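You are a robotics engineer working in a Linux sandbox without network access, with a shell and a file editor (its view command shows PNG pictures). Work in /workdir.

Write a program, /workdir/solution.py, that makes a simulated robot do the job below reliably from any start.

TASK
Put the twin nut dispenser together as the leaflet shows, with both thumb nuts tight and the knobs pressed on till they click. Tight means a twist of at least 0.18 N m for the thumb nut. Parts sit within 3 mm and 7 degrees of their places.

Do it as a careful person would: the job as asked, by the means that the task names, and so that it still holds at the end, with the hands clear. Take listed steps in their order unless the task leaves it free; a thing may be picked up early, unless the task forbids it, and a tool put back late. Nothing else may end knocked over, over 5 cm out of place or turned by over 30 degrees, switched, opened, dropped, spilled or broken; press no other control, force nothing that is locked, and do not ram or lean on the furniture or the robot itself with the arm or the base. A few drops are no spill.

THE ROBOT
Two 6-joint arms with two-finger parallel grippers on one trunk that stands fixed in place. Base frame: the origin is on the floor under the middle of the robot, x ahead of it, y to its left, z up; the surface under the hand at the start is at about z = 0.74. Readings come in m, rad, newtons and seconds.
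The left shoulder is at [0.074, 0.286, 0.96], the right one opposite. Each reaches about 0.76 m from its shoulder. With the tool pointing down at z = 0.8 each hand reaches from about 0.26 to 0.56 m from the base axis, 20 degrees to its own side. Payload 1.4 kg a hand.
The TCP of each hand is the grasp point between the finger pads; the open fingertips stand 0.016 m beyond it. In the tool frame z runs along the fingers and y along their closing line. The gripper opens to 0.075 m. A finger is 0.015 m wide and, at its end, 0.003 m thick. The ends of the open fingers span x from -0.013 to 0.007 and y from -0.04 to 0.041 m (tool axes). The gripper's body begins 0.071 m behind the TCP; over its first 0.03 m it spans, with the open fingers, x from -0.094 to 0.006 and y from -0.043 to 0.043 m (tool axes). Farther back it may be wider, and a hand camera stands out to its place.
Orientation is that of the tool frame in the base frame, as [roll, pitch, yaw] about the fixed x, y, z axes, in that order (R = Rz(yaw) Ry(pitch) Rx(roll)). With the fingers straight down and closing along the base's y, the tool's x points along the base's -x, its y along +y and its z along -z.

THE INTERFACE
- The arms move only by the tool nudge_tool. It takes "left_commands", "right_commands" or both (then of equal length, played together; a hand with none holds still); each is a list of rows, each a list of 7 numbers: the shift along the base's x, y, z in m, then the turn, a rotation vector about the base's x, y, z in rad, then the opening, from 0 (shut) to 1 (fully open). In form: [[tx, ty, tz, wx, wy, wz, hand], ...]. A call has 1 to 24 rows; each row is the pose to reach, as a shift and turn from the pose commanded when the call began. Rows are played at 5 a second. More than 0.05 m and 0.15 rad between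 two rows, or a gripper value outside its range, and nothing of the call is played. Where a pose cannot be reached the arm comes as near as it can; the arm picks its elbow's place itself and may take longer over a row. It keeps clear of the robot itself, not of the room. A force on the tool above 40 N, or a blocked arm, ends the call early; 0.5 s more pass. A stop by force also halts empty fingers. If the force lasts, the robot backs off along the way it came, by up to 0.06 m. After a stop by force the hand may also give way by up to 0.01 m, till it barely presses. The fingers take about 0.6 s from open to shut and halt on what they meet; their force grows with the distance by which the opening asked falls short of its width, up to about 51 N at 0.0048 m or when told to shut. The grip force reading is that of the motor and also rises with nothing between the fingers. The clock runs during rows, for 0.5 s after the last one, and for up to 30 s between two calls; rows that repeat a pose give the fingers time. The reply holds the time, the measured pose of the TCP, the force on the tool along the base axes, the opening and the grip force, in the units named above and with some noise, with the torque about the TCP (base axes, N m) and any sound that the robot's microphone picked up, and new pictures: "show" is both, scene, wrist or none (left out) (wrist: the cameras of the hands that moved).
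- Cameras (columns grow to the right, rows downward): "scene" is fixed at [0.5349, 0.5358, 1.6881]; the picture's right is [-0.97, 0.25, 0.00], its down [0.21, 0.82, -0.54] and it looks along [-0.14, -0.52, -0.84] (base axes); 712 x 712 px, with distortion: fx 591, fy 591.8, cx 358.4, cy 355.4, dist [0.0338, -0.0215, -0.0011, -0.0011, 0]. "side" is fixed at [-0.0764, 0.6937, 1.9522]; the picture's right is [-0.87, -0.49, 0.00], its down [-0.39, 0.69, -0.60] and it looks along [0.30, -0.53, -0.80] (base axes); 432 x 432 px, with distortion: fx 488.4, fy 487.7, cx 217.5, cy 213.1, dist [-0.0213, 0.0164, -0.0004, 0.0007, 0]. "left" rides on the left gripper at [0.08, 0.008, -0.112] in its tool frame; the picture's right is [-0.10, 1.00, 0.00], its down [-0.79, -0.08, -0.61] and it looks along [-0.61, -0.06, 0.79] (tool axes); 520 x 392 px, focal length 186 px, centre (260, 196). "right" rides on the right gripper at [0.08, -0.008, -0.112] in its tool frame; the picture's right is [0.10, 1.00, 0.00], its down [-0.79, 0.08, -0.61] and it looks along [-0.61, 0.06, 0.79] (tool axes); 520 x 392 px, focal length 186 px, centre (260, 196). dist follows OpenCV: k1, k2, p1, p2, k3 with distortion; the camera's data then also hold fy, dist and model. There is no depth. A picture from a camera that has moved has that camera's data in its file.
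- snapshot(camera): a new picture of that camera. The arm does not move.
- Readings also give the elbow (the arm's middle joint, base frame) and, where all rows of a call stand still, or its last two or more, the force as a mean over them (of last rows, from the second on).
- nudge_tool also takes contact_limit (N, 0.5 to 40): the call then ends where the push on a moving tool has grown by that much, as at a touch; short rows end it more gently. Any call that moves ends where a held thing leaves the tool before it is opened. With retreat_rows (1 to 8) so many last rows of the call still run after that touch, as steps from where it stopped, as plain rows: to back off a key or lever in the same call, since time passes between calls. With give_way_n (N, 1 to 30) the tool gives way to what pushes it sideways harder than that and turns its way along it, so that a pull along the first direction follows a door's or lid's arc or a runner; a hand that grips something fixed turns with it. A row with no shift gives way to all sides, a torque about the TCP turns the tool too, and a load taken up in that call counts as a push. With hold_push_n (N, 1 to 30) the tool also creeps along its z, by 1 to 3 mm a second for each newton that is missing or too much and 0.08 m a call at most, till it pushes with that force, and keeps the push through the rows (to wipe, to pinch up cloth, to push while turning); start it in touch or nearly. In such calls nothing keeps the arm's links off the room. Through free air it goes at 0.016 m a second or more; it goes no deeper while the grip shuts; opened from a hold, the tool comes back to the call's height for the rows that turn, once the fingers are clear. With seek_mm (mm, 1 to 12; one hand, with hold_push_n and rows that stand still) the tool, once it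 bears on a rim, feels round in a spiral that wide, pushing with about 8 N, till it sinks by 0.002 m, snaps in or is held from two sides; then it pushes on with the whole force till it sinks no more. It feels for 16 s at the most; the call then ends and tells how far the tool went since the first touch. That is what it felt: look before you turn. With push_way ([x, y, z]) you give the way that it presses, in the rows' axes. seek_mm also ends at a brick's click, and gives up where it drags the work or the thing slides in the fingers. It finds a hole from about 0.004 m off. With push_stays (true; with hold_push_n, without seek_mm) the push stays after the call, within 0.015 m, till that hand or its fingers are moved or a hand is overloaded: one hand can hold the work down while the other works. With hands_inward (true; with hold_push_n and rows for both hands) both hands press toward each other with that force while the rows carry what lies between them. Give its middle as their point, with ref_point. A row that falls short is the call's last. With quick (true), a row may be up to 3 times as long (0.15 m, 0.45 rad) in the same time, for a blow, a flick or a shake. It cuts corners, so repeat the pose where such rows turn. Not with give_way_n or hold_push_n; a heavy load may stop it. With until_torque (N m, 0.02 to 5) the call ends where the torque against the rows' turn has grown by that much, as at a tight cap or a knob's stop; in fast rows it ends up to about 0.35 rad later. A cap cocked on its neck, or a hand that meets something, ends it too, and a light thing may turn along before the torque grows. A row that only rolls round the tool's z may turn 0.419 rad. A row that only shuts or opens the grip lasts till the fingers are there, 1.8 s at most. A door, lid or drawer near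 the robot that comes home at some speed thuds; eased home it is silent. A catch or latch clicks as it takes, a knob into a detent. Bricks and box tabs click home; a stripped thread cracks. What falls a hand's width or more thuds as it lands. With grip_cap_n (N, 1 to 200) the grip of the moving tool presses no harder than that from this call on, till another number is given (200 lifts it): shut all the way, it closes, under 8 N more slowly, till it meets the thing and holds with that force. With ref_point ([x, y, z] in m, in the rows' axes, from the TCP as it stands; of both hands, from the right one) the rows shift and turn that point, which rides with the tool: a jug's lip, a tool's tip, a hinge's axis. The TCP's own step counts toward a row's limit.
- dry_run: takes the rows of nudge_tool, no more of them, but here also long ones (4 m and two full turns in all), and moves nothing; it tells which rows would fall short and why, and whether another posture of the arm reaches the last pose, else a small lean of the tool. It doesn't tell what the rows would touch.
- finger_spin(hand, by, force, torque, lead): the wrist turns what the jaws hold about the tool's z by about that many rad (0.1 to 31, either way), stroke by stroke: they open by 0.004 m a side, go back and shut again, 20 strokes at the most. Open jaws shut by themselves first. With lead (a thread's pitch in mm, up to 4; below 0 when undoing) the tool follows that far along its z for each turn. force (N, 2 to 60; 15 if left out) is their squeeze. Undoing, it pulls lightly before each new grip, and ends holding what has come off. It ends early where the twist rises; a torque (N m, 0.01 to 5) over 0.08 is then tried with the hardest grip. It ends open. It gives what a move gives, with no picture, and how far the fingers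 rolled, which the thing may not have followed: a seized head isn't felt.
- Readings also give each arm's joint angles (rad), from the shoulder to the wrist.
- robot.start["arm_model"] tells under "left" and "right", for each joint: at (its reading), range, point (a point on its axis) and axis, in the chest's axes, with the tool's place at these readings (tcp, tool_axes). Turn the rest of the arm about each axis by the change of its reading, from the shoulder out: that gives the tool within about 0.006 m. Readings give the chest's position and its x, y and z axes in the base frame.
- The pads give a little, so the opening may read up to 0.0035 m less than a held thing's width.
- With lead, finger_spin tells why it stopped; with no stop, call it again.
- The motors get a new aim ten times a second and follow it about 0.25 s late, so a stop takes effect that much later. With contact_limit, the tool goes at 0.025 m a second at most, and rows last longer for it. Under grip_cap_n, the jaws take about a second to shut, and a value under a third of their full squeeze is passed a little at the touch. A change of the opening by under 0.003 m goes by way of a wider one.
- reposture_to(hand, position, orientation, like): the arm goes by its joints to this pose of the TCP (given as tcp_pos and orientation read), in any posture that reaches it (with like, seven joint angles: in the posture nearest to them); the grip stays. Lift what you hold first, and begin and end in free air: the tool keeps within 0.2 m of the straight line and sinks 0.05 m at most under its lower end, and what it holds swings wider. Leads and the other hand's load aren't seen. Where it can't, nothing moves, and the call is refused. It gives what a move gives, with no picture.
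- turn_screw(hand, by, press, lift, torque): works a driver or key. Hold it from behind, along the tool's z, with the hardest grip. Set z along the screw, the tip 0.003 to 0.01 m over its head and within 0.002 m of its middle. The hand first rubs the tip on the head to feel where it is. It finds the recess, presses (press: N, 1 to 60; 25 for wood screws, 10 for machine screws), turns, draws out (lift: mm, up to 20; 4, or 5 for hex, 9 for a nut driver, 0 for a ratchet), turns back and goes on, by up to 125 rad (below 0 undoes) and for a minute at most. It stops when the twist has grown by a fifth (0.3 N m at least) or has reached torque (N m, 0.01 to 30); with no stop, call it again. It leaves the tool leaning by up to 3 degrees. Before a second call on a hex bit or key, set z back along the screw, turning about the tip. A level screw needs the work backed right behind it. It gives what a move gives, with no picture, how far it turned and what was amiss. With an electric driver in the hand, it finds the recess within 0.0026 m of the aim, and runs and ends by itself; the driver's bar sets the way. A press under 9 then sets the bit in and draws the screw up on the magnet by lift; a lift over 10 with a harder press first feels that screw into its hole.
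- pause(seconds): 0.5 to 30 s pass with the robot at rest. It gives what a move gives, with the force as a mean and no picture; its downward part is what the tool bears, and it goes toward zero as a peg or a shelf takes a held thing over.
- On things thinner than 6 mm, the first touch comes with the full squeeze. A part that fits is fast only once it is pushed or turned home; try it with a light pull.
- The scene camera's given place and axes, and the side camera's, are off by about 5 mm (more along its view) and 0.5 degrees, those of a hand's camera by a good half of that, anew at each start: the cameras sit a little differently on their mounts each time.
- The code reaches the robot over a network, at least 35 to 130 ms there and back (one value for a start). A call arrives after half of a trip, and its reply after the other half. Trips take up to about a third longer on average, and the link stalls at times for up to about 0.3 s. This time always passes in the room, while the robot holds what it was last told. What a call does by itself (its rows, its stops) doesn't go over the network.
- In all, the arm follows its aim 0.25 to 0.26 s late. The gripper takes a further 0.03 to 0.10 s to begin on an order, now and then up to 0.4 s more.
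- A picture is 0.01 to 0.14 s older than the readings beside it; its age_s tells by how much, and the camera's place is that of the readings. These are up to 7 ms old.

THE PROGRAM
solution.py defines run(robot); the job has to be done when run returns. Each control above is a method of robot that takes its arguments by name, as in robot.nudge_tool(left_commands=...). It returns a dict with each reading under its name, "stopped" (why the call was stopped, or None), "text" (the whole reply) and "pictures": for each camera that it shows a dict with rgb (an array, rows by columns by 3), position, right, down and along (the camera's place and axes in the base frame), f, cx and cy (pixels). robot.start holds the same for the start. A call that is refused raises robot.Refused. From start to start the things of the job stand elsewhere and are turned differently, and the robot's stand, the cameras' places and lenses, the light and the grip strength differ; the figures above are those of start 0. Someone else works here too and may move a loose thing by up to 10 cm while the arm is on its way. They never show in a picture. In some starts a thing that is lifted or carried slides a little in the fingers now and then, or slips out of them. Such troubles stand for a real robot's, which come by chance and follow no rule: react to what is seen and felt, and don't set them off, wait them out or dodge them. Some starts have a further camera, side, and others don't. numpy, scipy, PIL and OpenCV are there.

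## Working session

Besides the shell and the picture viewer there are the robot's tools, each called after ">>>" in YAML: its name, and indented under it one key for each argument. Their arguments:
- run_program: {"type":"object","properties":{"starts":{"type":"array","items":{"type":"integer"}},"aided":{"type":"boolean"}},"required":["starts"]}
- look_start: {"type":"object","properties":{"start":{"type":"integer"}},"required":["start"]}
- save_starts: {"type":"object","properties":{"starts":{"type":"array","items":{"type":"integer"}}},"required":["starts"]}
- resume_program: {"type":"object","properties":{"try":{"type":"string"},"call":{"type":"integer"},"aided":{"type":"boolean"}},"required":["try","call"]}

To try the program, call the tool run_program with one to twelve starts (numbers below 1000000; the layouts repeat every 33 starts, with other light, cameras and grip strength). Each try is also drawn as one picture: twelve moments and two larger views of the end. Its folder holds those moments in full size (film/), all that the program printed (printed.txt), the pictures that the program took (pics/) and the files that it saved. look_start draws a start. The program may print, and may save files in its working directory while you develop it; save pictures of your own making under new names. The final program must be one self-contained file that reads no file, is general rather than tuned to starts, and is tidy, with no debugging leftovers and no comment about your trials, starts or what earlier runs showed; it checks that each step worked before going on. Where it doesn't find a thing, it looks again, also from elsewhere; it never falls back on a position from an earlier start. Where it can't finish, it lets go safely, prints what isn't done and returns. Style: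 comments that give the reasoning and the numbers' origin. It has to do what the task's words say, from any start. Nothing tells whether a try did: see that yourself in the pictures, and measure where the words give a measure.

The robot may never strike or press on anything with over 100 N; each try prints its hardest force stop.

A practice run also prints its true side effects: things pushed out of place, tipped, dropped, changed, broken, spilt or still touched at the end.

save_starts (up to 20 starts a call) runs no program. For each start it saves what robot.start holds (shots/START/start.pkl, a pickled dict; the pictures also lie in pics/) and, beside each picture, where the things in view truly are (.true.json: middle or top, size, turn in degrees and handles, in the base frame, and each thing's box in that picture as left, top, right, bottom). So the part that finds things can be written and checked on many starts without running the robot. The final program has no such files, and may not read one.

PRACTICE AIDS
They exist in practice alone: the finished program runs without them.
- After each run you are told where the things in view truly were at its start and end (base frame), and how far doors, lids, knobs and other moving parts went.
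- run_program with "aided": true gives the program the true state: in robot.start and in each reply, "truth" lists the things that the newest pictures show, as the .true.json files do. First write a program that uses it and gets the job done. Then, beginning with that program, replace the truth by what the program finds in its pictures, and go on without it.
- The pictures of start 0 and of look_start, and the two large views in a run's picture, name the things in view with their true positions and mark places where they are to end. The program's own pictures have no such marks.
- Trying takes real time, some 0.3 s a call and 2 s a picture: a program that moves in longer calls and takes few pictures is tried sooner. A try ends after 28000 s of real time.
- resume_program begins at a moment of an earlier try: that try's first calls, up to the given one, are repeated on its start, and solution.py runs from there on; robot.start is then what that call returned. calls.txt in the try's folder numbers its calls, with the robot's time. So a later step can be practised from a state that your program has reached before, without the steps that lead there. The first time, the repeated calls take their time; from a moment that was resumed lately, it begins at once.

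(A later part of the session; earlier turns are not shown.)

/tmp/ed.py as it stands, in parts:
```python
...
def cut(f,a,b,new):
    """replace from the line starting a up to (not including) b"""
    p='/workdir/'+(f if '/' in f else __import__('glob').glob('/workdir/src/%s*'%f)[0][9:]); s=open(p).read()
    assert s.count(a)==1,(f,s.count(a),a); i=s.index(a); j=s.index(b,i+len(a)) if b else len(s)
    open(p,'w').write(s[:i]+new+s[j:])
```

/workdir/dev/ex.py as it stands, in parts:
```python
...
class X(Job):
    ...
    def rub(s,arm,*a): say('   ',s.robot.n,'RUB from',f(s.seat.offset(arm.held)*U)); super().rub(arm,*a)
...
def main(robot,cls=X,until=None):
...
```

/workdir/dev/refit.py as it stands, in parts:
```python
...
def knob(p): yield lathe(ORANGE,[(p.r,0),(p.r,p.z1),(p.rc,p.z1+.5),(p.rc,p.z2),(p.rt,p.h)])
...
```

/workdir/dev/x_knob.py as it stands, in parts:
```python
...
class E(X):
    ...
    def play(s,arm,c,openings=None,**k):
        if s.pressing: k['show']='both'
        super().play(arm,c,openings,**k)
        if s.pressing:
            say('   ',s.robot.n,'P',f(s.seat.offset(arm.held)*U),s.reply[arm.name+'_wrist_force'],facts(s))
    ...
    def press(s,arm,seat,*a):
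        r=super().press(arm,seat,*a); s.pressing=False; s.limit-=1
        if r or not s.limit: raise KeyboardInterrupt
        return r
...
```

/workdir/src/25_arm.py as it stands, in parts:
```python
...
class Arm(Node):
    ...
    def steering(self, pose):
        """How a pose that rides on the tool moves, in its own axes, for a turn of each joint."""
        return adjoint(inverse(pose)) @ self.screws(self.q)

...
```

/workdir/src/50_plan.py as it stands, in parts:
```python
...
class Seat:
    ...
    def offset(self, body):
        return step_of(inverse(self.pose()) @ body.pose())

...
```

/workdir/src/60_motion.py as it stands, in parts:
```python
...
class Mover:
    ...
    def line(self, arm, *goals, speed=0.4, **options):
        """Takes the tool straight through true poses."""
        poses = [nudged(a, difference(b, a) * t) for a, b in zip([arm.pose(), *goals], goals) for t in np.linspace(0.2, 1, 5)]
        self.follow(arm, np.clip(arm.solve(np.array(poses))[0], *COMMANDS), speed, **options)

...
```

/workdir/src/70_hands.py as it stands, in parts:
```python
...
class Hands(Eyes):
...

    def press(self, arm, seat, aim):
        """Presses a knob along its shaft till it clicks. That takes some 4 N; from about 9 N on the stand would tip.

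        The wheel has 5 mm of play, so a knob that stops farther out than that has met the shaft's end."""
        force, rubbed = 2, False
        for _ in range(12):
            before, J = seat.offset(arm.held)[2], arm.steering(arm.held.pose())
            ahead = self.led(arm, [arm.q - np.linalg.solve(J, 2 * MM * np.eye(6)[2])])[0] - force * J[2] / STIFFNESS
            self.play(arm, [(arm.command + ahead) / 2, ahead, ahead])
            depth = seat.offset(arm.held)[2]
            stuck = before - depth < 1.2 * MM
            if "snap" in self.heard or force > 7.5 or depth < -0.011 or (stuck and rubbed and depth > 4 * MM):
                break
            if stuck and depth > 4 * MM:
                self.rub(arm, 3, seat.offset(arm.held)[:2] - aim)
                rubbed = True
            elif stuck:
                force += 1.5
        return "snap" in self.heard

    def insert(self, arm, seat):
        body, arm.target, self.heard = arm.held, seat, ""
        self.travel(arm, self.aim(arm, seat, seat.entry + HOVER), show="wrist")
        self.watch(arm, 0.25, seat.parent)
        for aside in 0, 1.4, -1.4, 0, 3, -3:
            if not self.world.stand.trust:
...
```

```bash
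cd /workdir; cat dev/ex.py dev/x_knob.py dev/harness.py dev/core.py dev/ed.py
```

```text
from harness import *
import resource
U=np.array([1e3]*3+[1/DEG]*3)
def f(v,n=1): return '['+' '.join(('%.'+str(n)+'f')%x for x in v)+']'
class X(Job):
    resumed=False; until=None; seat=None
    def true(s,b):
        c=[t for t in things(s.robot) if KIND.get(t['name']) is b.kind] if s.robot.truth else []
        c=[t for t in c if norm(np.array(t['centre'])-b.middle())<.04]
        return min(c,key=lambda t:norm(np.array(t['centre'])-b.middle())) if c else None
    def err(s,b):
        t,ts=s.true(b),s.true(s.world.stand)
        if not t: return ''
        if not ts or b is s.world.stand or not b.parent: return 'e-t(abs) %s'%f((b.middle()-t['centre'])*1e3)
        TS=true_bodies([ts])[0][1]; p=apply(inverse(TS),t['centre'])
        return 'e-t %s tilt %s'%(f((apply(inverse(s.world.stand.pose()),b.middle())-p)*1e3),t['tilt'])
    def look(s,camera,*watched,**o):
        B=list(s.world.bodies); seen=super().look(camera,*watched,**o)
        cv2.imwrite('v%03d_%s.jpg'%(s.robot.n,camera),draw(s.view,s.world.bodies,1.6 if camera in s.world.arms else 1.3,txt=s.robot.n,sup=seen)[...,::-1])
        with open('looks.pkl','ab') as fl: pickle.dump((s.robot.n,camera,s.view.T,[(a.name,a.q,a.width,a.errors) for a in s.world.arms.values()],[(b.kind.name,b.pose(),isinstance(b.parent,Arm),seen.get(b)) for b in s.world.bodies]),fl)
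        gone=[b.kind.name for b in B if b not in s.world.bodies]
        if gone: say('   ',s.robot.n,camera,'LOST',gone)
        if watched:
            b=watched[0]; say('   ',s.robot.n,'look',*['%s %.2f'%(x.kind.name.split()[-1],seen.get(x,-1)) for x in watched],'off '+f(s.seat.offset(b)*U) if s.seat else '',s.err(b))
        return seen
    def steer(s,arm,*a,**k):
        n=s.robot.n; r=super().steer(arm,*a,**k)
        if s.robot.n>n and not hasattr(s,'twists'): say('   ',s.robot.n,'steer',s.robot.n-n,'from %.1f'%(r*1e3),f(s.seat.offset(arm.held)*U) if s.seat and arm.held else f(step_of(inverse(a[0])@arm.pose())*U))
        return r
    def pick(s,arm,body,grip):
        s.seat=None; say('  pick',body.kind.name,arm.name,'tilt',grip.tilt,'w %.1f'%(grip.width*1e3),'at',f(body.middle(),3),'trust %.2f'%body.root().trust)
        super().pick(arm,body,grip); say('    width %.1f'%(arm.width*1e3),'in hand',f(difference(body.local,inverse(grip.T))*U))
    def put_down(s,arm,pose): s.seat=None; say('  put down',f(pose[:3,3],3)); super().put_down(arm,pose)
    def insert(s,arm,seat): s.seat=seat; super().insert(arm,seat)
    def enter(s,arm,seat,*a):
        r=super().enter(arm,seat,*a); say('   ',s.robot.n,'enter',r,f(seat.offset(arm.held)*U)); return r
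    def rub(s,arm,*a): say('   ',s.robot.n,'RUB from',f(s.seat.offset(arm.held)*U)); super().rub(arm,*a)
    def press(s,arm,seat,*a):
        r=super().press(arm,seat,*a); say('   ',s.robot.n,'press',r,f(seat.offset(arm.held)*U),s.reply[arm.name+'_wrist_force']); return r
    def sweep(s,nut):
        s.seat=None; r=super().sweep(nut); say('  sweep',r[0].name,r[1].tilt,r[3]/DEG); return r
    def play(s,arm,c,openings=None,**k):
        super().play(arm,c,openings,**k)
        if k.get('quick') and openings is None: s.twists.append('%.2f'%s.reply[arm.name+'_moment'][2])
        elif k.get('quick'): s.twists.append('|')
    def guard(s,fn,*a):
        try: return fn(*a)
        except Trouble as t: say('  TROUBLE',s.robot.n,t); s.troubles.append('%d %s'%(s.robot.n,str(t)[:60])); raise
    def recover(s): s.guard(super().recover)
    def advance(s,seats):
        checkpoint(s,seats[0].kind.name)
        if seats[0].kind is s.until: raise KeyboardInterrupt
        s.guard(super().advance,seats)
    def screw(s,seat):
        checkpoint(s,'screw'); s.twists=[]
        try: s.guard(super().screw,seat)
        finally: say('    twists',*s.twists); del s.twists
        say('    nut',f(seat.body.local[:3,3]*1e3),s.err(seat.body))
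    def survey(s):
        if not s.resumed: super().survey(); say('survey',*['%s:%d'%(b.kind.name.split()[-1][:4],b.trust*100) for b in s.world.kit if not b.parent],'table',s.world.table)
    def leave(s,arm,seat): say('    leave'); super().leave(arm,seat)
    def sink(s,arm,seat):
        r=super().sink(arm,seat); say('    sink',r); return r
    def rake(s,body): say('  rake',body.kind.name,f(body.middle(),3)); r=super().rake(body); say('  raked',r); return r
    def draw(s,arm,body,pose,drag): s.seat=None; say('  draw',f(drag,3)); super().draw(arm,body,pose,drag)
    def inspect(s,p,least): say('  inspect',f(p,3),least); super().inspect(p,least)
    def set_aside(s,body,*a): say('  set aside',body.kind.name); return super().set_aside(body,*a)
    def face_front(s): checkpoint(s,'turn'); s.seat=None; s.guard(super().face_front); say('    stand',f(s.world.stand.pose()[:2,3],3),'%.0f'%(yaw_of(s.world.stand.pose())/DEG),s.true(s.world.stand))
    def grasp_for(s,poses): r=super().grasp_for(poses); say('  twirl',r[0].name,r[1].tilt,r[1].width,r[2],'of',len(poses),f(poses[0][:2,3],3),f(poses[-1][:2,3],3)); return r
    def follow(s,arm,st,*a,**k):
        super().follow(arm,st,*a,**k)
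        if arm.load.any(): say('   ',s.robot.n,'lag',f(difference(arm.tool(st[-1]),arm.pose())*U),'wrench',f(np.linalg.solve(arm.steering(frame(s.world.stand.pose()[:3,3])).T,arm.load*STIFFNESS)),s.reply[arm.name+'_wrist_force'],s.reply[arm.name+'_moment'],'w %.1f'%(arm.width*1e3))
    def regain(s,arm): c=arm.command-arm.q; super().regain(arm); say('   ',s.robot.n,'regain')
def audit(s):
    T=things(s.robot) if s.robot.truth else []; S=[t for t in T if t['name']=='dispenser stand']
    if S:
        TS=true_bodies(S)[0][1]
        for t in T: say('  end',t['name'],f(apply(inverse(TS),t['centre'])*1e3),'yaw %.0f'%(wrap(t['yaw']*DEG-yaw_of(TS))/DEG),'tilt',t['tilt'])
def main(robot,cls=X,until=None):
    robot=Logged(robot); t0=time.time(); resumed=robot.start['time_s']>0
    if resumed: robot.start=dict(robot.start,pictures=robot.start.get('pictures') or {})
    j=cls(robot); j.troubles=[]
    if resumed: restore(j,robot); j.resumed=True; robot.start=dict(robot.start,pictures={'scene':None})
    j.until=until
    try: j.assemble(); msg='DONE'
    except Trouble as t: msg='FAILED '+str(t)
    except KeyboardInterrupt: msg='until'
    except Exception: msg='CRASH '+traceback.format_exc()[-200:]; say(traceback.format_exc())
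    say(msg)
    try: j.finish(); j.look('scene'); audit(j)
    except Exception: msg+=' FINISH '+traceback.format_exc()[-100:]
    print(msg,'| placed',sum(s.body is not None for s in j.seats),'| t %.0f wall %.0f cpu %.0f MB %d'%(robot.t,time.time()-t0,time.process_time(),resource.getrusage(0).ru_maxrss/1024),'|',j.troubles)
from ex import *
def facts(s):
    T=things(s.robot); S=[t for t in T if t['name']=='dispenser stand'][0]
    if not hasattr(s,'TS0'): s.TS0=true_bodies([S])[0][1]
    out=[]
    for t in T:
        p=apply(inverse(s.TS0),t['centre'])*1e3
        if t['name']=='dispenser stand' or (t['name'] in('wheel housing','paddle wheel','wheel knob') and abs(p[0]-s.side*48)<25 and p[2]>60):
            out.append('%s %s y%.0f t%s'%(t['name'].split()[-1][:4],f(p),wrap(t['yaw']*DEG-yaw_of(s.TS0),np.pi)/DEG,t['tilt']))
    return ' | '.join(out)
class E(X):
    pressing=False; limit=2
    def play(s,arm,c,openings=None,**k):
        if s.pressing: k['show']='both'
        super().play(arm,c,openings,**k)
        if s.pressing:
            say('   ',s.robot.n,'P',f(s.seat.offset(arm.held)*U),s.reply[arm.name+'_wrist_force'],facts(s))
    def enter(s,arm,seat,*a):
        s.side=np.sign(apply(inverse(s.world.stand.pose()),seat.pose()[:3,3])[0]); s.pressing=True
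        return super().enter(arm,seat,*a)
    def press(s,arm,seat,*a):
        r=super().press(arm,seat,*a); s.pressing=False; s.limit-=1
        if r or not s.limit: raise KeyboardInterrupt
        return r
    def finish(s): pass
import sys; sys.path.insert(0,'/workdir/dev')
import core, copyreg, traceback
from core import *
def _kind(n): return getattr(core,n)
KN={id(v):k for k,v in vars(core).items() if isinstance(v,Kind)}
copyreg.pickle(Kind,lambda k:(_kind,(KN[id(k)],)) if id(k) in KN else (copyreg._reconstructor,(Kind,object,None),k.__dict__))
def say(*a):
    with open('log.txt','a') as f: print(*a,file=f)
def pack(r):
    r=dict(r)
    if r.get('pictures'): r['pictures']={c:{**p,'rgb':cv2.imencode('.png',np.ascontiguousarray(p['rgb']))[1]} for c,p in r['pictures'].items()}
    return r
def unpack(r):
    r=dict(r)
    if r.get('pictures'): r['pictures']={c:{**p,'rgb':cv2.imdecode(p['rgb'],1)} for c,p in r['pictures'].items()}
    return r
class Logged:
    def __init__(s,robot): s.r=robot; s.start=robot.start; s.Refused=robot.Refused; s.n=0; s.f=open('calls.pkl','wb'); s.truth={}; s.t=0; s.note('start',{},robot.start)
    def note(s,name,k,r):
        pickle.dump((s.n,name,k,pack(r)),s.f); s.f.flush()
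        if 'time_s' in r: s.last=r; s.t=r['time_s']; s.nl=s.n
        if r.get('truth'): s.truth=r['truth']
        if r.get('stopped'): say('  STOP',s.n,r['stopped'])
        if r.get('heard'): say('  HEARD',s.n,r['heard'])
    def __getattr__(s,name):
        def f(**k):
            t0=time.time(); r=getattr(s.r,name)(**k); r['wall']=time.time()-t0; s.n+=1; s.note(name,k,r); return r
        return f
def folder(run):
    a,_,b=str(run).partition('_'); return glob.glob(f'/workdir/runs/{int(a):03d}_'+(f'start{b}' if b else '*'))[0]
def calls(run):
    f=open(folder(run)+'/calls.pkl','rb'); out={}
    try:
        while 1: n,name,k,r=pickle.load(f); out[n if name!='start' else -1]=(name,k,r)
    except EOFError: return out
def key(r): return '%.1f_%.4f_%.4f'%(r['time_s'],r['left_tcp_pos'][0],r['right_tcp_pos'][0])
def checkpoint(job,name=''):
    d={k:v for k,v in vars(job).items() if k not in('robot','view','reply','pictures')}
    pickle.dump((job.robot.nl,d),open('ck_%s_%03d.pkl'%(key(job.robot.last),job.robot.nl),'wb')); say('==',name,'call',job.robot.nl,'t',job.robot.t,'cpu %.0f'%time.process_time())
def restore(job,robot):
    val=lambda k:np.array(list(map(float,k.split('_')[:3])))*[.01,1,1]
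    f=min(sorted(glob.glob('/workdir/runs/*/ck_*.pkl'))[::-1],key=lambda f:norm(val(f.split('ck_')[1])-val(key(robot.start)))); print('restore',f,key(robot.start))
    robot.n,d=pickle.load(open(f,'rb')); vars(job).update(d); job.reply=robot.start; job.pictures={}; job.robot=robot; job.world.read(robot.start)
def things(robot):
    t=robot.truth
    return t['things'] if isinstance(t,dict) else t
def ckpt(run,n):
    return pickle.load(open(glob.glob(folder(run)+f'/ck_*_{n:03d}.pkl')[0],'rb'))[1]
ALLG={k:G+RESCUES.get(k,[])+RAKE_GRIPS*(k is HOPPER) for k,G in GRIPS.items()}
def _grip(n,i): return ALLG[getattr(core,n)][i]
GN={id(g):(KN[id(k)],i) for k,G in ALLG.items() for i,g in enumerate(G)}
copyreg.pickle(Grip,lambda g:(_grip,GN[id(g)]) if id(g) in GN else (copyreg._reconstructor,(Grip,object,None),g.__dict__))
import sys,glob,os; os.environ['OPENBLAS_NUM_THREADS']=os.environ['OMP_NUM_THREADS']='1'; import cv2; cv2.setNumThreads(1); sys.path.insert(0,'/workdir/dev')
for _f in sorted(glob.glob(os.environ.get('SRC','/workdir/src')+'/*.py')): exec(compile(open(_f).read(),_f,'exec'))
from view import grid,up,log
from truth import truth
from mont import load
import pickle,time
np.set_printoptions(precision=3,suppress=True,linewidth=170)
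KIND={'dispenser stand':STAND,'bridge plate':PLATE,'catch cup':CUP,'wheel housing':HOUSING,'paddle wheel':WHEEL,'hopper':HOPPER,'red hopper lid':RED_LID,'green hopper lid':GREEN_LID,'red price ticket':RED_TICKET,'green price ticket':GREEN_TICKET,'thumb nut':NUT,'wheel knob':KNOB}
def true_bodies(T):
    out=[]
    for t in T:
        k=KIND[t['name']]; x,y,z=t['centre']; yaw=t['yaw']*DEG
        out.append((k,planar(x,y,TABLE+k.rest+.008*('ticket' in k.name),yaw)@frame(-k.middle*[1,1,0])))
    return out
def draw(view,bodies,k=2,box=None,gam=.6,txt=None,sup={}):
    im=up(view.rgb,k,gam); S=[b.shape() for b in bodies]
    for i,b in enumerate(bodies):
        o=Outline(view,*S[i],S[:i]+S[i+1:],spacing=2)
        c=(255,0,255) if sup.get(b,1)>=Fit.GOOD else (255,0,0)
        for p in o.pixel: cv2.circle(im,tuple(np.round(((p+.5)*k-.5)*4).astype(int)),3,c,-1,shift=2)
        if b in sup and len(o.pixel): cv2.putText(im,'%.2f'%sup[b],tuple((o.pixel.min(0)*k).astype(int)),0,.45,(0,0,255),1)
    if box is not None: im=im[max(0,int(box[1]*k)):int(box[3]*k),max(0,int(box[0]*k)):int(box[2]*k)]
    im=im.copy()
    if txt is not None: cv2.putText(im,str(txt),(5,22),0,.7,(255,255,0),2)
    return im
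import sys
def sub(f,*pairs):
    p='/workdir/'+(f if '/' in f else __import__('glob').glob('/workdir/src/%s*'%f)[0][9:]); s=open(p).read()
    for a,b in zip(pairs[::2],pairs[1::2]):
        assert s.count(a)==1,(f,s.count(a),a[:70]); s=s.replace(a,b)
    open(p,'w').write(s)
def cut(f,a,b,new):
    """replace from the line starting a up to (not including) b"""
    p='/workdir/'+(f if '/' in f else __import__('glob').glob('/workdir/src/%s*'%f)[0][9:]); s=open(p).read()
    assert s.count(a)==1,(f,s.count(a),a); i=s.index(a); j=s.index(b,i+len(a)) if b else len(s)
    open(p,'w').write(s[:i]+new+s[j:])
```

```bash
cd /workdir; cat src/25_arm.py; head -40 src/10_geom.py
```

```text
# ------------------------------------------------------------------ what is known, and how well

class Node:
    """Something with a pose that the pictures can correct. Its errors fill one slot of the shared covariance."""

    slot, trust = slice(0, 0), 1.0

    def motion(self):
        """How the node moves (about the base's origin) with each of the estimated errors."""
        J = self.parent.motion() if self.parent else np.zeros((6, Belief.SIZE))
        J[:, self.slot] += adjoint(self.pose())[:, :self.slot.stop - self.slot.start]
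        return J

    def __init__(self, local, parent=None):
        self.local, self.parent = local, parent

    def pose(self):
        return self.parent.pose() @ self.local if self.parent else self.local

    def correct(self, step):
        self.local = self.local @ stepped(step)

    def root(self):
        return self.parent.root() if self.parent else self


class Body(Node):
    """A thing on the table. trust tells how well the latest pictures bore it out; at 0 its place is not known."""

    def __init__(self, kind, local, parent=None):
        super().__init__(local, parent)
        self.kind, self.trust, self.fallen = kind, 0.0, False
        # The seat that it was last taken from, and the places where it was sought in vain.
        self.source, self.refuted = None, []

    def middle(self):
        return apply(self.pose(), self.kind.middle)

    def shape(self):
        return self.kind.mesh, self.pose()


class Belief:
    """One Kalman filter over the arms' errors, the cameras' mounts and the parts' poses."""

    SIZE = 2 * 21 + 6 * (4 + 20)

    def __init__(self):
        self.P = np.zeros((self.SIZE, self.SIZE))
        self.nodes = []

    def add(self, node, sd):
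        start = self.nodes[-1].slot.stop if self.nodes else 0
        node.slot = slice(start, start + len(sd))
        self.nodes.append(node)
        self.loosen(node, sd)
        return node

    def forget(self, node, sd, about=None):
        self.P[node.slot], self.P[:, node.slot] = 0, 0
        self.loosen(node, sd, about)

    def loosen(self, node, sd, about=None):
        """Adds doubt: sd is given in the node's own axes, or in those of the pose about."""
        root = np.diag(sd) if about is None else adjoint(inverse(node.pose()) @ about) * sd
        self.P[node.slot, node.slot] += root @ root.T

    def correct(self, change):
        for node in self.nodes:
            node.correct(change[node.slot])

    def attach(self, body, parent, pose):
        """From now on the body, at this pose, moves with this parent (None: the table)."""
        F = np.eye(self.SIZE)
        F[body.slot] = adjoint(inverse(pose)) @ (body.motion() - (parent.motion() if parent else 0))
        self.P = F @ self.P @ F.T
        body.parent, body.local = parent, inverse(parent.pose()) @ pose if parent else pose

    def impose(self, body, pose, sd, about):
        """Takes in that the body has this pose on its parent; sd is infinite where that is not known."""
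        rows = adjoint(inverse(about) @ body.pose()) / sd[:, None]
        miss = step_of(inverse(about) @ pose @ inverse(body.pose()) @ about) / sd
        H = np.zeros_like(self.P)
        H[body.slot, body.slot] = rows.T @ rows
        self.P = self.narrowed(H)
        self.correct(self.P[:, body.slot] @ rows.T @ miss)

    def narrowed(self, information):
        P = np.linalg.solve(np.eye(self.SIZE) + self.P @ information, self.P)
        return (P + P.T) / 2


# ------------------------------------------------------------------ the arms
# Lengths and joint ranges are those of robot.start["arm_model"]; the left arm mirrors the right.

LIMITS = np.array([[-2.583, 3.019], [-1.536, 2.059], [0.035, 3.054], [-1.536, 1.536], [0.035, 3.107], [-2.059, 2.059]])
UPPER, FORE, CRANK, WRIST = 0.264, 0.245, 0.06, 0.074
DOWN = turned(np.pi * EY)
FLANGE = at(-44, 0, -166.3) @ DOWN
OPEN = 0.075
# The middle of the fingertips' pads.
PINCH = at(-1, 0, 7)
# Measured on this robot, joint by joint: how far the command has to lead (rad) before friction lets the joint
# follow, how far from its aim the joint then comes to rest, and its torque (N m) for each rad that it trails.
BAND = np.array([7, 17, 12, 12, 10, 8]) * 1e-3
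SCATTER = np.array([2.5, 4, 6, 3, 2.5, 2]) * 1e-3
STIFFNESS = np.array([80, 80, 80, 10, 10, 10])
# A finger as the hand's camera shows it, in mm: z, x of its far edge, y of its inner and outer face.
FIN = [(-66, -85, 3.5, 26.5), (-50, -63, 3, 24), (-25, -42, 2, 14.3), (-12, -29, 1, 7.7), (-4, -21, 0.3, 6.2),
       (6, -13, 0.1, 4.1), (14.4, -4, 0, 2.5)]
FINGERS = [Kind("finger", [loft(BLACK, *[rectangle(6.2 - x, y1 - y0, z, (6.2 + x) / 2, s * (y0 + y1) / 2)
                                         for z, x, y0, y1 in FIN]),
                           block(VAGUE, -96, 9, *sorted((0, s * 32)), -82, -62)]) for s in (1, -1)]
# Boxes round the upper arm, forearm, wrist and hand, to tell what they hide in a picture.
HIDING = {1: Mesh(block(VAGUE, -50, 50, -55, 55, -50, 310)), 2: Mesh(block(VAGUE, -50, 290, -48, 48, -20, 110)),
          3: Mesh(block(VAGUE, -50, 105, -50, 50, -115, 45)),
          5: Mesh(block(VAGUE, -96, 10, -48, 48, -108, -66), block(VAGUE, -84, -4, -40, 40, -175, -100))}
CAMERA_CASE = Mesh(block(VAGUE, 0, 102, -26, 26, -145, -92))
# Balls (x, y, z, radius) that fill the same links of the left arm and one finger, to keep them clear of the room.
# The links' are 5 mm too thick, since they are placed less exactly than the fingers.
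BALLS = {
    2: [(x, 0, 60, 47) for x in (0, 60, 120, 180, 245)],
    3: [(0, 0, -50, 47), (62, 0, -74, 47)],
    5: [(x, y, -87, 22) for x in (-10, -44, -78) for y in (-28, 0, 28)]
    + [(-44, 0, -122, 41), (-44, 0, -160, 41), (85, 8, -118, 21), (55, 6, -122, 13), (25, 4, -125, 13)]}
FIN_BALLS = np.array([(x, (y0 + y1) / 2, z, (y1 - y0) / 2) for z, far, y0, y1 in [*FIN, (-38, -53, 2.5, 19)]
                      for x in np.linspace(far + (y1 - y0) / 2, 6.2 - (y1 - y0) / 2, 3)]) * MM
# The robot's own deck, pole and the arms' feet, in the base frame.
TRUNK = np.array([(-82, 163, -433, 433, 798, 862), (-100, 0, -50, 50, 862, 1700),
                  (15, 105, 255, 345, 862, 950), (15, 105, -345, -255, 862, 950)])
TRUNK_SHAPE = Mesh(*[block(VAGUE, *box) for box in TRUNK]), np.eye(4)


def links(side, q):
    """Frames of the six links for joint angles q (or a stack of them); the last is the tool's."""
    q = np.moveaxis(q, -1, 0)
    frames = [hinge(2, side * q[0], (0.06, -0.3 * side, 0.96))]
    for joint in (hinge(1, q[1], (0.02, 0, 0)), hinge(1, q[2] - np.pi / 2, (0, 0, UPPER)),
                  hinge(1, q[3] - np.pi / 2, (FORE, 0, CRANK)), hinge(0, side * (np.pi / 2 - q[4]), (0, 0, -WRIST)),
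                  hinge(2, -side * q[5]) @ FLANGE):
        frames.append(frames[-1] @ joint)
    return frames


def angles(side, T):
    """Joint angles for tool poses T, and the length that the arm has to spare (below 0: out of reach)."""
    T = T @ inverse(FLANGE)
    x, y, z = np.moveaxis(T[..., :3, 3] - (0.06, -0.3 * side, 0.96), -1, 0)
    azimuth = np.arctan2(y, x)
    T = hinge(2, -azimuth) @ T
    pitch, lean = np.arctan2(T[..., 0, 2], T[..., 2, 2]), -np.arcsin(np.clip(T[..., 1, 2], -1, 1))
    T = hinge(0, -lean) @ hinge(1, -pitch) @ T
    out, up = np.hypot(x, y) + WRIST * np.sin(pitch) - 0.02, z + WRIST * np.cos(pitch)
    far, fore = np.hypot(out, up), np.hypot(FORE, CRANK)
    shoulder = np.arctan2(out, up) - np.arccos(np.clip((UPPER ** 2 + far ** 2 - fore ** 2) / (2 * UPPER * far), -1, 1))
    elbow = np.arccos(np.clip((far ** 2 - UPPER ** 2 - fore ** 2) / (2 * UPPER * fore), -1, 1)) + np.arctan2(CRANK, FORE)
    q = [side * azimuth, shoulder, elbow, wrap(pitch - shoulder - elbow + np.pi), np.pi / 2 - side * lean,
         -side * np.arctan2(T[..., 1, 0], T[..., 0, 0])]
    return np.stack(q, -1), UPPER + fore - far


def levers(q):
    """How strongly the arm's weight bends the shoulder, elbow and wrist."""
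    fore = q[..., 1] + q[..., 2] - np.pi / 2
    hand = -0.12 * np.sin(fore + q[..., 3] - np.pi / 2)
    reach = FORE * np.cos(fore) + CRANK * np.sin(fore)
    zero = np.zeros_like(hand)
    return np.stack([zero, UPPER * np.sin(q[..., 1]) + 0.6 * reach + 0.3 * hand, reach + 0.6 * hand, hand, zero, zero], -1)


class Arm(Node):
    """Where an arm truly is for its readings: its foot, its joints' zeros and their bending are estimated,
    and a last small error at the tool (the wobble) that fades as the arm moves on."""

    PRIOR = np.r_[spread(10, 0.8), np.array([2, 2, 2, 3.5, 2.5, 2.5]) * DEG, [0.06] * 3, np.zeros(6)]
    WOBBLE = spread(0.9, 0.3)

    def __init__(self, name, reply):
        self.name, self.side = name, 1 if name == "right" else -1
        # The part in the hand, how it is held, the seat that it goes to, and how well it fitted the last picture.
        self.parent, self.held, self.grip, self.target, self.fitted = None, None, None, None, 0
        self.foot = np.array([0.06, -0.3 * self.side, 0.96])
        self.errors = np.zeros(21)
        self.read(reply)
        self.command, self.opening, self.load = self.q.copy(), min(self.width, OPEN), np.zeros(6)
        self.unlearn()

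    def unlearn(self):
        # Rows are steps from the commanded pose, which is not told: after a stop the arm is astray from it.
        self.astray = False
        # How far each joint hangs off its command and how far friction makes it trail, with their covariance.
        self.sag, self.band = np.zeros(6), BAND.copy()
        self.doubt = [np.eye(2) * (0.2 * band) ** 2 for band in BAND]

    def read(self, reply):
        self.told = frame(reply[self.name + "_tcp_pos"],
                          Rotation.from_euler("xyz", reply[self.name + "_orientation"]).as_matrix())
        # The tool's pose is given with more digits than the joints' angles are.
        self.q = angles(self.side, self.told)[0]
        self.width = reply[self.name + "_width"]

    def holds(self):
        return self.width > 0.4 * self.grip.width

    def correct(self, step):
        self.errors = self.errors + step

    def base(self):
        return shifted(stepped(self.errors[:6]), self.foot) @ frame(-self.foot)

    def bent(self, q):
        return self.errors[6:12] + levers(q) * np.r_[0, self.errors[12:15], 0, 0]

    def frames(self, q):
        base = self.base()
        frames = [base @ link for link in links(self.side, q + self.bent(q))]
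        return frames[:5] + [frames[5] @ stepped(self.errors[15:])]

    def tool(self, q):
        return self.frames(q)[5]

    def pose(self):
        return self.tool(self.q)

    def solve(self, T):
        """The readings at which the tool truly is at T, and the reach to spare."""
        true, spare = angles(self.side, inverse(self.base()) @ T @ inverse(stepped(self.errors[15:])))
        return true - self.bent(true - self.bent(true)), spare

    def screws(self, q):
        """The motion about the base's origin for a turn of each joint."""
        frames = self.frames(q)
        frames[5] = frames[5] @ inverse(FLANGE)
        signs = self.side, 1, 1, 1, -self.side, -self.side
        return np.array([s * adjoint(T)[:, 3 + axis] for T, axis, s in zip(frames, (2, 1, 1, 1, 0, 2), signs)]).T

    def steering(self, pose):
        """How a pose that rides on the tool moves, in its own axes, for a turn of each joint."""
        return adjoint(inverse(pose)) @ self.screws(self.q)

    def motion(self):
        screws = self.screws(self.q)
        J = np.zeros((6, Belief.SIZE))
        J[:, self.slot] = np.c_[adjoint(frame(self.foot)), screws, (screws * levers(self.q))[:, 1:4], adjoint(self.pose())]
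        return J

    def fingers(self):
        return [Body(kind, frame(s * self.width / 2 * EY), self) for kind, s in zip(FINGERS, (1, -1))]

    def shapes(self, own_camera):
        frames = self.frames(self.q)
        return ([(mesh, frames[k]) for k, mesh in HIDING.items()] + [finger.shape() for finger in self.fingers()]
                + [(CAMERA_CASE, frames[5])] * (not own_camera))

    def balls(self, q, width):
        """Centres and radii of the balls that fill the arm; the fingers' come last."""
        frames = self.frames(q)
        groups = [(frames[k], np.array(balls) * (1, -self.side, 1, 1) * MM) for k, balls in BALLS.items()]
        groups += [(frames[5], (FIN_BALLS + (0, width / 2, 0, 0)) * (1, s, 1, 1)) for s in (1, -1)]
        return (np.concatenate([apply(T, balls[:, :3]) for T, balls in groups], -2),
                np.concatenate([balls[:, 3] for _, balls in groups]))
import cv2
import numpy as np
from scipy.spatial import KDTree
from scipy.spatial.transform import Rotation

MM = 0.001
DEG = np.pi / 180
EX, EY, EZ = np.eye(3)
TABLE = 0.74
# Materials. VAGUE hides what is behind it but has no edges that could be trusted.
NOTHING, VAGUE, BLACK, ORANGE, METAL, WHITE, BLUE, RED, GREEN, CLEAR, WOOD, YELLOW = range(12)


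# ------------------------------------------------------------------ rigid motions

def rot(vector):
    return cv2.Rodrigues(np.asarray(vector, float).reshape(3, 1))[0]


def rotvec(matrix):
    return Rotation.from_matrix(matrix).as_rotvec()


def frame(p=(0, 0, 0), R=None):
    T = np.eye(4)
    T[:3, 3] = p
    if R is not None:
        T[:3, :3] = R
    return T


def turned(vector):
    return frame(R=rot(vector))


def at(x, y, z):
    return frame(np.array([x, y, z]) * MM)


def planar(x, y, z, yaw):
```

```bash
cd /workdir; cat runs/028*/log.txt | cut -c1-260 | head -70; grep -h -A60 "== knob call 352" runs/027_start19/log.txt | cut -c1-200 | head -70
```

```text
== knob call 0 t 804.8 cpu 1
  pick knob right tilt 24 w 28.5 at [0.278 0.038 0.749] trust 0.84
    354 look knob 0.93  e-t(abs) [-0.8 4.4 0.0]
    356 steer 1 from 3.2 [1.6 -1.2 -0.4 -0.2 0.5 0.2]
    358 look knob 0.87  e-t [2.2 0.5 2.1] tilt 1
    width 27.6 in hand [1.6 0.1 -0.0 0.2 1.7 0.0]
    359 look knob 0.84 wheel -1.00 off [1.2 -5.5 25.8 -1.2 -0.6 -0.5] e-t [0.5 0.1 -0.8] tilt 91
    361 steer 1 from 5.7 [0.0 0.8 17.7 0.9 0.4 0.6]
    362 look knob 0.80 wheel -1.00 off [-1.4 1.8 19.1 1.1 0.6 0.4] e-t [0.3 -0.3 -0.5] tilt 91
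    364 steer 2 from 2.7 [-0.5 0.9 18.5 1.1 0.1 1.9]
    365 P [0.1 -0.1 8.3 3.4 0.9 1.4] [-0.8, -1.7, 0.5] stan [0.0 -11.6 55.0] y0 t0 | whee [48.2 -6.3 124.0] y-1 t89 | hous [48.2 0.8 106.0] y0 t0 | knob [49.3 -48.8 125.0] y4 t92
    365 enter True [0.1 -0.1 8.3 3.4 0.9 1.4]
    366 P [3.3 -1.8 2.2 3.1 0.8 1.4] [-2.4, -3.7, 1.3] stan [0.0 -11.6 55.0] y0 t0 | whee [49.1 -7.4 126.0] y1 t86 | hous [49.2 0.7 106.0] y1 t0 | knob [51.1 -43.0 128.0] y3 t92
    367 P [1.8 -2.3 -1.3 3.4 1.2 2.0] [-2.7, -4.2, 2.3] stan [0.0 -11.6 55.0] y0 t0 | whee [49.2 -6.4 125.0] y2 t88 | hous [49.2 0.7 107.0] y1 t1 | knob [50.6 -39.9 127.0] y4 t91
    368 P [1.8 -2.1 -2.9 3.5 1.3 2.1] [-4.1, -3.7, 3.0] stan [0.0 -11.6 55.0] y0 t0 | whee [49.3 -5.4 126.0] y2 t87 | hous [49.2 0.7 108.0] y1 t3 | knob [50.8 -37.9 127.0] y4 t91
    369 P [2.4 -0.5 -4.5 3.5 1.2 2.1] [-4.8, -4.3, 2.3] stan [0.0 -11.6 55.0] y0 t0 | whee [48.5 -4.3 126.0] y0 t86 | hous [48.2 0.8 108.0] y0 t4 | knob [49.0 -36.7 128.0] y4 t91
    370 P [3.3 1.1 -5.9 3.5 1.2 2.1] [-5.7, -3.8, 3.2] stan [0.0 -11.6 55.0] y0 t0 | whee [47.6 -3.1 127.0] y-1 t85 | hous [48.3 1.8 109.0] y0 t6 | knob [48.1 -35.5 129.0] y4 t91
    371 P [3.6 1.8 -7.0 3.4 1.2 2.1] [-6.5, -6.1, 3.4] stan [0.0 -11.6 55.0] y0 t0 | whee [47.8 -2.2 127.0] y-1 t84 | hous [48.3 1.8 109.0] y0 t6 | knob [47.3 -34.4 130.0] y4 t91
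    372 P [3.8 1.5 -8.8 3.2 1.0 2.0] [-8.7, -7.7, 3.7] stan [0.1 -10.6 55.0] y0 t0 | whee [47.8 -2.2 127.0] y-1 t84 | hous [48.5 2.8 109.0] y0 t7 | knob [47.6 -32.4 130.0] y4 t91
    373 P [3.9 1.5 -9.0 3.1 1.0 1.9] [-9.1, -7.6, 2.4] stan [0.1 -10.6 55.0] y0 t0 | whee [47.8 -2.2 127.0] y-1 t83 | hous [48.5 2.8 109.0] y0 t7 | knob [47.6 -32.4 131.0] y4 t91
    374 P [4.6 1.5 -9.8 2.9 1.0 1.9] [-8.5, -4.2, 2.1] stan [0.1 -10.6 55.0] y0 t0 | whee [46.9 -1.0 128.0] y-1 t83 | hous [48.5 2.8 109.0] y0 t7 | knob [47.6 -32.4 131.0] y3 t91
    375 P [5.2 0.9 -11.9 2.7 0.8 1.9] [-9.3, -6.8, 3.0] stan [0.3 -9.6 56.0] y0 t1 | whee [47.1 -0.0 128.0] y-1 t83 | hous [47.6 3.9 110.0] y0 t8 | knob [46.9 -30.3 132.0] y3 t91
    375 press False [5.2 0.9 -11.9 2.7 0.8 1.9] [-9.3, -6.8, 3.0]
    376 look knob 0.82 wheel -1.00 off [-4.1 -5.8 22.8 1.5 1.2 3.2] e-t [-0.3 -0.5 -0.3] tilt 91
    378 steer 1 from 3.3 [1.0 -1.1 16.3 -0.5 0.5 0.2]
    379 look knob 0.91 wheel -1.00 off [2.2 -0.8 15.9 -0.7 0.4 0.5] e-t [-1.0 0.1 0.1] tilt 91
    380 steer 1 from 2.8 [-0.0 -1.6 15.1 -0.7 1.7 -1.7]
    381 P [0.8 -1.0 8.2 1.4 2.0 -1.4] [-1.9, -1.3, 0.9] stan [0.0 -11.6 55.0] y0 t0 | whee [48.2 -6.3 124.0] y1 t89 | hous [48.2 0.8 106.0] y1 t0 | knob [49.2 -49.8 125.0] y3 t91
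    381 enter True [0.8 -1.0 8.2 1.4 2.0 -1.4]
    382 P [3.5 -2.1 1.8 1.2 1.9 -1.5] [-3.6, -4.5, 1.9] stan [0.0 -11.6 55.0] y0 t0 | whee [49.1 -7.4 126.0] y1 t86 | hous [49.2 0.7 107.0] y1 t0 | knob [51.1 -43.0 128.0] y3 t91
    383 P [2.1 -2.5 -2.7 1.3 2.2 -1.1] [-2.6, -4.5, 2.9] stan [0.0 -11.6 55.0] y0 t0 | whee [49.2 -6.4 125.0] y2 t88 | hous [48.2 0.8 107.0] y1 t1 | knob [50.7 -38.9 127.0] y4 t91
    384 P [2.7 -1.0 -5.1 1.2 2.2 -1.1] [-3.5, -4.4, 2.4] stan [0.0 -11.6 55.0] y0 t0 | whee [48.5 -4.3 126.0] y0 t87 | hous [48.3 1.8 108.0] y0 t4 | knob [50.0 -36.8 128.0] y3 t91
    385 P [4.2 1.1 -6.8 1.3 2.1 -1.2] [-5.7, -4.5, 2.6] stan [0.0 -11.6 55.0] y0 t0 | whee [47.8 -2.2 127.0] y-2 t84 | hous [48.3 1.8 109.0] y0 t6 | knob [48.3 -34.5 130.0] y3 t91
    386 P [3.9 2.1 -8.2 1.3 2.2 -1.1] [-4.9, -5.7, 3.1] stan [0.0 -11.6 55.0] y0 t0 | whee [47.8 -2.2 127.0] y-2 t84 | hous [48.3 1.8 109.0] y0 t6 | knob [47.4 -33.4 130.0] y3 t91
    387 P [4.1 2.5 -9.5 1.1 1.9 -1.4] [-8.4, -9.0, 3.4] stan [0.1 -10.6 55.0] y0 t0 | whee [46.8 -2.0 128.0] y-2 t83 | hous [48.5 2.8 109.0] y0 t7 | knob [47.6 -32.4 131.0] y3 t91
    388 P [4.1 2.8 -9.5 1.1 1.9 -1.4] [-9.0, -8.0, 3.1] stan [0.1 -10.6 55.0] y0 t0 | whee [46.8 -2.0 128.0] y-2 t83 | hous [47.5 2.9 109.0] y0 t7 | knob [46.6 -32.3 131.0] y3 t91
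    389 P [4.7 2.4 -11.1 0.8 1.7 -1.6] [-9.0, -6.8, 2.7] stan [0.1 -10.6 55.0] y0 t1 | whee [46.9 -1.0 128.0] y-2 t83 | hous [47.6 3.9 110.0] y0 t7 | knob [46.7 -31.3 131.0] y2 t91
    389 press False [4.7 2.4 -11.1 0.8 1.7 -1.6] [-9.0, -6.8, 2.7]
until
  end dispenser stand [0.0 -11.6 55.0] yaw 0 tilt 1
  end bridge plate [0.7 0.4 93.0] yaw 0 tilt 1
  end catch cup [49.2 0.7 37.0] yaw 109 tilt 1
  end wheel housing [-47.7 1.2 107.0] yaw -180 tilt 1
  end paddle wheel [46.8 -2.0 128.0] yaw -2 tilt 83
  end hopper [277.5 -99.1 54.0] yaw 46 tilt 0
  end red hopper lid [-335.7 157.8 14.0] yaw 123 tilt 0
  end red price ticket [299.8 8.9 29.0] yaw 13 tilt 0
  end catch cup [-49.1 -1.7 38.0] yaw 34 tilt 1
  end wheel housing [47.5 2.9 110.0] yaw 0 tilt 7
  end paddle wheel [-48.7 -5.8 124.0] yaw 0 tilt 89
  end hopper [-218.1 60.5 54.0] yaw -67 tilt 0
  end green hopper lid [300.9 -220.5 14.0] yaw 35 tilt 0
  end green price ticket [216.4 -9.7 29.0] yaw 13 tilt 0
  end thumb nut [-118.4 1.0 106.0] yaw -19 tilt 1
  end wheel knob [46.6 -32.3 131.0] yaw -178 tilt 91
== knob call 352 t 804.8 cpu 82
  pick knob right tilt 24 w 28.5 at [0.278 0.038 0.749] trust 0.84
    354 look knob 0.96  e-t(abs) [-0.8 4.4 0.0]
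    356 steer 1 from 3.0 [0.7 -1.5 -0.1 0.0 0.5 0.4]
    358 look knob 0.92  e-t [2.4 1.0 1.5] tilt 0
    width 27.6 in hand [0.1 0.1 0.2 0.1 1.1 -0.0]
    359 look knob 0.84 wheel -1.00 off [1.7 -4.8 26.2 -1.1 -0.8 -0.6] e-t [0.2 0.7 -0.1] tilt 92
    361 steer 1 from 5.0 [0.1 0.1 17.9 0.9 0.4 0.5]
    362 look knob 0.81 wheel -1.00 off [-0.8 1.4 19.5 1.1 0.3 0.4] e-t [-0.0 0.4 -0.1] tilt 91
    363 steer 1 from 2.9 [-0.8 0.4 18.9 0.9 0.3 0.6]
    364 enter True [-0.1 -0.7 8.1 3.5 1.2 0.0]
    374 press False [5.5 2.1 -12.7 3.3 1.0 0.1] [-8.8, -5.3, 2.7]
    375 look knob 0.83 wheel -1.00 off [-4.5 -5.1 22.0 1.5 1.5 1.5] e-t [-1.1 0.5 -0.4] tilt 91
    377 steer 1 from 3.1 [-0.2 -1.9 16.0 -0.6 0.2 0.4]
    378 look knob 0.89 wheel -1.00 off [1.2 -1.0 16.1 -0.3 0.2 0.6] e-t [-1.1 -0.1 0.1] tilt 91
    380 steer 2 from 1.8 [-0.3 -1.5 15.7 -0.4 1.3 -1.6]
    381 enter True [0.7 -0.5 7.8 1.9 1.8 -1.3]
    389 press False [4.9 2.8 -12.5 1.9 1.9 -0.9] [-9.7, -6.9, 2.4]
    390 look knob 0.86 wheel -1.00 off [4.0 0.6 22.6 1.2 2.7 -0.7] e-t [-1.2 1.5 -0.0] tilt 91
    392 steer 1 from 2.8 [0.9 1.3 15.8 0.5 0.1 0.2]
    393 look knob 0.81 wheel -1.00 off [0.9 2.3 16.1 0.7 0.3 0.4] e-t [-1.0 1.4 0.4] tilt 93
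    394 steer 1 from 2.1 [-0.9 0.7 15.5 0.3 1.2 -1.1]
    395 enter True [0.1 1.3 8.5 2.6 1.6 -0.9]
    403 press False [4.3 2.8 -11.9 1.1 2.1 0.1] [-10.0, -5.5, 3.2]
    404 look knob 0.80 wheel -1.00 off [1.6 1.3 24.4 -0.5 1.8 0.3] e-t [-0.7 1.3 0.5] tilt 91
    407 steer 2 from 4.6 [-1.5 0.5 14.7 0.9 1.4 -0.3]
    408 look knob 0.83 wheel -1.00 off [-1.7 2.1 15.5 1.5 1.8 -0.0] e-t [-0.7 2.0 -0.1] tilt 92
    410 steer 2 from 2.4 [-0.7 0.9 15.5 1.0 1.1 1.6]
    411 enter True [0.6 1.0 8.2 3.3 1.4 2.0]
    420 press False [4.2 4.3 -12.5 2.2 0.4 1.3] [-10.6, -7.1, 4.4]
    421 look knob 0.85 wheel -1.00 off [3.5 2.7 22.9 0.3 -0.4 0.7] e-t [-1.3 1.1 0.1] tilt 94
    423 steer 1 from 6.3 [-0.8 -1.6 16.5 -0.4 0.6 0.3]
    424 look knob 0.84 wheel -1.00 off [0.0 -0.2 17.1 -0.7 0.7 0.3] e-t [-0.9 2.0 0.2] tilt 93
    425 steer 1 from 2.2 [-0.4 -1.8 16.5 -1.1 1.1 -0.7]
    426 enter True [0.7 -1.5 8.8 1.3 1.5 -0.4]
    437 press False [4.2 3.8 -11.1 0.6 0.7 -0.9] [-11.2, -6.6, 3.5]
    438 look knob 0.81 wheel -1.00 off [2.0 1.1 22.8 -0.9 0.5 -1.1] e-t [-0.6 1.5 0.1] tilt 93
    441 steer 2 from 6.9 [-1.7 2.9 17.4 0.5 0.3 2.2]
    442 look knob 0.85 wheel -1.00 off [-1.2 4.8 19.0 0.8 -0.1 2.4] e-t [0.3 1.3 -0.4] tilt 94
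    443 steer 1 from 2.9 [-1.3 3.4 18.9 0.2 0.1 1.6]
    444 enter True [0.6 2.8 8.5 3.5 0.8 2.0]
    454 press False [3.6 3.9 -10.7 3.9 1.0 2.7] [-11.4, -6.3, 2.1]
    455 look knob 0.83 wheel -1.00 off [2.5 2.6 23.0 0.8 0.0 2.8] e-t [-1.0 1.0 -0.3] tilt 94
  TROUBLE 455 the knob does not go in
  put down [0.355 0.155 0.740]
    457 look knob 0.92  e-t [0.2 1.9 0.4] tilt 2
    460 look knob 0.97  e-t(abs) [-0.6 4.1 -0.0]
== knob call 460 t 958.8 cpu 91
  pick knob right tilt 30 w 28.5 at [0.356 0.156 0.749] trust 0.82
    461 look knob 0.67  e-t(abs) [-0.9 3.7 -0.0]
    464 look knob 0.86  e-t [1.2 1.1 0.8] tilt 0
    width 27.2 in hand [-0.8 -0.1 -2.1 0.1 1.0 0.0]
    465 look knob 0.75 wheel -1.00 off [2.9 3.3 33.0 -1.2 -2.1 -2.4] e-t [-0.2 1.1 0.2] tilt 93
    468 steer 2 from 3.2 [1.2 1.1 17.5 1.6 -0.7 -0.7]
    469 look knob 0.75 wheel -1.00 off [0.5 0.6 17.5 0.8 -1.4 1.5] e-t [-0.4 1.0 0.2] tilt 91
    470 enter True [-0.4 -1.2 8.6 4.4 -1.5 0.8]
    480 press False [7.0 -0.4 -11.2 4.8 -2.4 -0.0] [-10.6, -5.5, 1.4]
    481 look knob 0.82 wheel -1.00 off [1.5 -1.4 25.1 4.9 -3.1 3.1] e-t [0.2 0.6 0.9] tilt 91
    483 steer 1 from 2.2 [-0.1 -1.9 16.7 -0.7 0.9 -1.3]
    484 look knob 0.83 wheel -1.00 off [0.8 -1.8 17.0 -1.0 0.4 -0.3] e-t [0.3 0.6 0.7] tilt 88
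    485 steer 1 from 1.1 [0.4 -1.0 17.3 -0.6 0.7 -0.7]
```

```bash
cd /workdir; python3 - <<'E'
import sys; sys.path.insert(0,'dev')
from ed import *
cut('70','    def press(self, arm, seat, aim):','    def insert(',
'''    def press(self, arm, seat, aim):
        """Slides a knob along its shaft and presses till it clicks. That takes some 4 N; from about 9 N on the stand
        would tip. The wheel has 3 mm of play behind it, and a knob that stops far short of that has met the shaft's end."""
        for shake in False, True:
            if shake:
                self.rub(arm, 2.5, seat.offset(arm.held)[:2] - aim)
            self.line(arm, self.aim(arm, seat, -3 * MM), speed=0.15, free=False)
            if seat.offset(arm.held)[2] < 1.5 * MM:
                break
        else:
            return False
        # The shaft is 26 mm over the plate and its end 69 mm before the housing's back edge, so a level push would tip
        # the housing and jam the knob. The push has to slope down by more than that ratio.
        pose, start = arm.held.pose(), arm.command
        J, up = arm.steering(pose)[:3], pose[2, :3]
        down = 0.0
        for force in 1.5, 3, 4.5, 6, 6, 6:
            if "snap" in self.heard:
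                break
            down += 0.15 * (seat.pose()[2, :3] @ seat.offset(arm.held)[:3]) / MM
            ahead = start - (force * EZ + (0.5 * force + down) * up) @ J / STIFFNESS
            self.play(arm, [(arm.command + ahead) / 2, ahead, ahead])
        return "snap" in self.heard

''')
E
cat > solution.py <<'E'
import sys; sys.path.insert(0,'/workdir/dev')
from x_knob import *
def run(robot): main(robot,E)
E
grep -n "== knob" runs/027_*/log.txt | cut -c1-90
```

```text
runs/027_start12/log.txt:477:== knob call 784 t 1341.7 cpu 123
runs/027_start12/log.txt:490:== knob call 800 t 1375.9 cpu 128
runs/027_start12/log.txt:536:== knob call 892 t 1515.7 cpu 138
runs/027_start17/log.txt:246:== knob call 421 t 827.2 cpu 74
runs/027_start17/log.txt:267:== knob call 454 t 879.1 cpu 79
runs/027_start17/log.txt:275:== knob call 465 t 911.5 cpu 81
runs/027_start19/log.txt:209:== knob call 342 t 779.4 cpu 78
runs/027_start19/log.txt:219:== knob call 352 t 804.8 cpu 82
runs/027_start19/log.txt:266:== knob call 460 t 958.8 cpu 91
runs/027_start19/log.txt:313:== knob call 563 t 1113.4 cpu 100
runs/027_start19/log.txt:364:== knob call 676 t 1279.3 cpu 111
runs/027_start19/log.txt:417:== knob call 798 t 1457.6 cpu 122
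runs/027_start19/log.txt:444:== knob call 851 t 1538.9 cpu 129
runs/027_start19/log.txt:495:== knob call 971 t 1717.5 cpu 141
runs/027_start19/log.txt:548:== knob call 1086 t 1895.1 cpu 152
runs/027_start20/log.txt:177:== knob call 273 t 614.3 cpu 71
runs/027_start20/log.txt:203:== knob call 322 t 687.9 cpu 79
runs/027_start20/log.txt:211:== knob call 333 t 719.3 cpu 82
runs/027_start29/log.txt:166:== knob call 264 t 580.6 cpu 63
runs/027_start29/log.txt:181:== knob call 284 t 617.9 cpu 68
runs/027_start29/log.txt:190:== knob call 295 t 644.2 cpu 72
runs/027_start29/log.txt:239:== knob call 381 t 768.8 cpu 86
runs/027_start3/log.txt:147:== knob call 250 t 591.9 cpu 58
runs/027_start3/log.txt:161:== knob call 269 t 628.2 cpu 63
runs/027_start30/log.txt:282:== knob call 512 t 944.6 cpu 76
runs/027_start30/log.txt:296:== knob call 532 t 979.6 cpu 80
runs/027_start7/log.txt:181:== knob call 433 t 881.8 cpu 64
runs/027_start7/log.txt:186:== knob call 441 t 906.0 cpu 65
runs/027_start7/log.txt:192:== knob call 451 t 930.8 cpu 66
runs/027_start7/log.txt:214:== knob call 479 t 979.7 cpu 72
```

>>> resume_program:
  try: "027_start19"
  call: 352
  aided: true

```text
start 19: the program ran to its end; ended at 836 s after 15 calls; force stops 0; side effects: nd knob0 is still touched; picture: runs/029_start19/film.png
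truly, at the start (base frame, m): dispenser stand middle [0.522, 0.27, 0.795], turned -82.0 degrees; bridge plate middle [0.399, 0.326, 0.745], turned -91.0 degrees; catch cup middle [0.426, 0.737, 0.761], turned 79.0 degrees; wheel housing middle [0.314, 0.349, 0.771], turned 176.0 degrees; paddle wheel middle [0.519, 0.595, 0.758], turned -87.0 degrees; hopper middle [0.345, 0.581, 0.794], turned 38.0 degrees; red hopper lid middle [0.69, 0.666, 0.754], turned 42.0 degrees; red price ticket middle [0.584, -0.024, 0.769], turned -69.0 degrees; catch cup middle [0.297, 0.147, 0.761], turned -86.0 degrees; wheel housing middle [0.669, -0.089, 0.771], turned 160.0 degrees; paddle wheel middle [0.328, 0.041, 0.758], turned -77.0 degrees; hopper middle [0.537, -0.145, 0.794], turned 134.0 degrees; green hopper lid middle [0.357, -0.057, 0.754], turned -47.0 degrees; green price ticket middle [0.554, 0.056, 0.769], turned -69.0 degrees; thumb nut middle [0.459, 0.526, 0.748], turned -26.0 degrees; wheel knob middle [0.323, 0.476, 0.749], turned -163.0 degrees
truly, at the end (base frame, m): dispenser stand middle [0.521, 0.27, 0.795], turned -82.0 degrees; bridge plate middle [0.533, 0.271, 0.833], turned -82.0 degrees; catch cup middle [0.54, 0.223, 0.777], turned 27.0 degrees; wheel housing middle [0.527, 0.319, 0.846], turned 98.0 degrees; paddle wheel middle [0.534, 0.223, 0.865], turned -82.0 degrees; hopper middle [0.474, -0.017, 0.794], turned -36.0 degrees; red hopper lid middle [0.643, 0.626, 0.754], turned 41.0 degrees; red price ticket middle [0.584, -0.024, 0.769], turned -69.0 degrees; catch cup middle [0.525, 0.32, 0.777], turned -48.0 degrees; wheel housing middle [0.54, 0.224, 0.847], turned -82.0 degrees; paddle wheel middle [0.52, 0.319, 0.864], turned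 -82.0 degrees; hopper middle [0.563, 0.496, 0.794], turned -149.0 degrees; green hopper lid middle [0.357, -0.057, 0.754], turned -47.0 degrees; green price ticket middle [0.554, 0.056, 0.769], turned -69.0 degrees; thumb nut middle [0.517, 0.389, 0.846], turned -101.0 degrees; wheel knob middle [0.503, 0.219, 0.865], turned 98.0 degrees
restore /workdir/runs/028_start19/ck_804.8_0.2773_0.2185_000.pkl 804.8_0.2773_0.2185
until | placed 9 | t 836 wall 72 cpu 4 MB 208 | []
```

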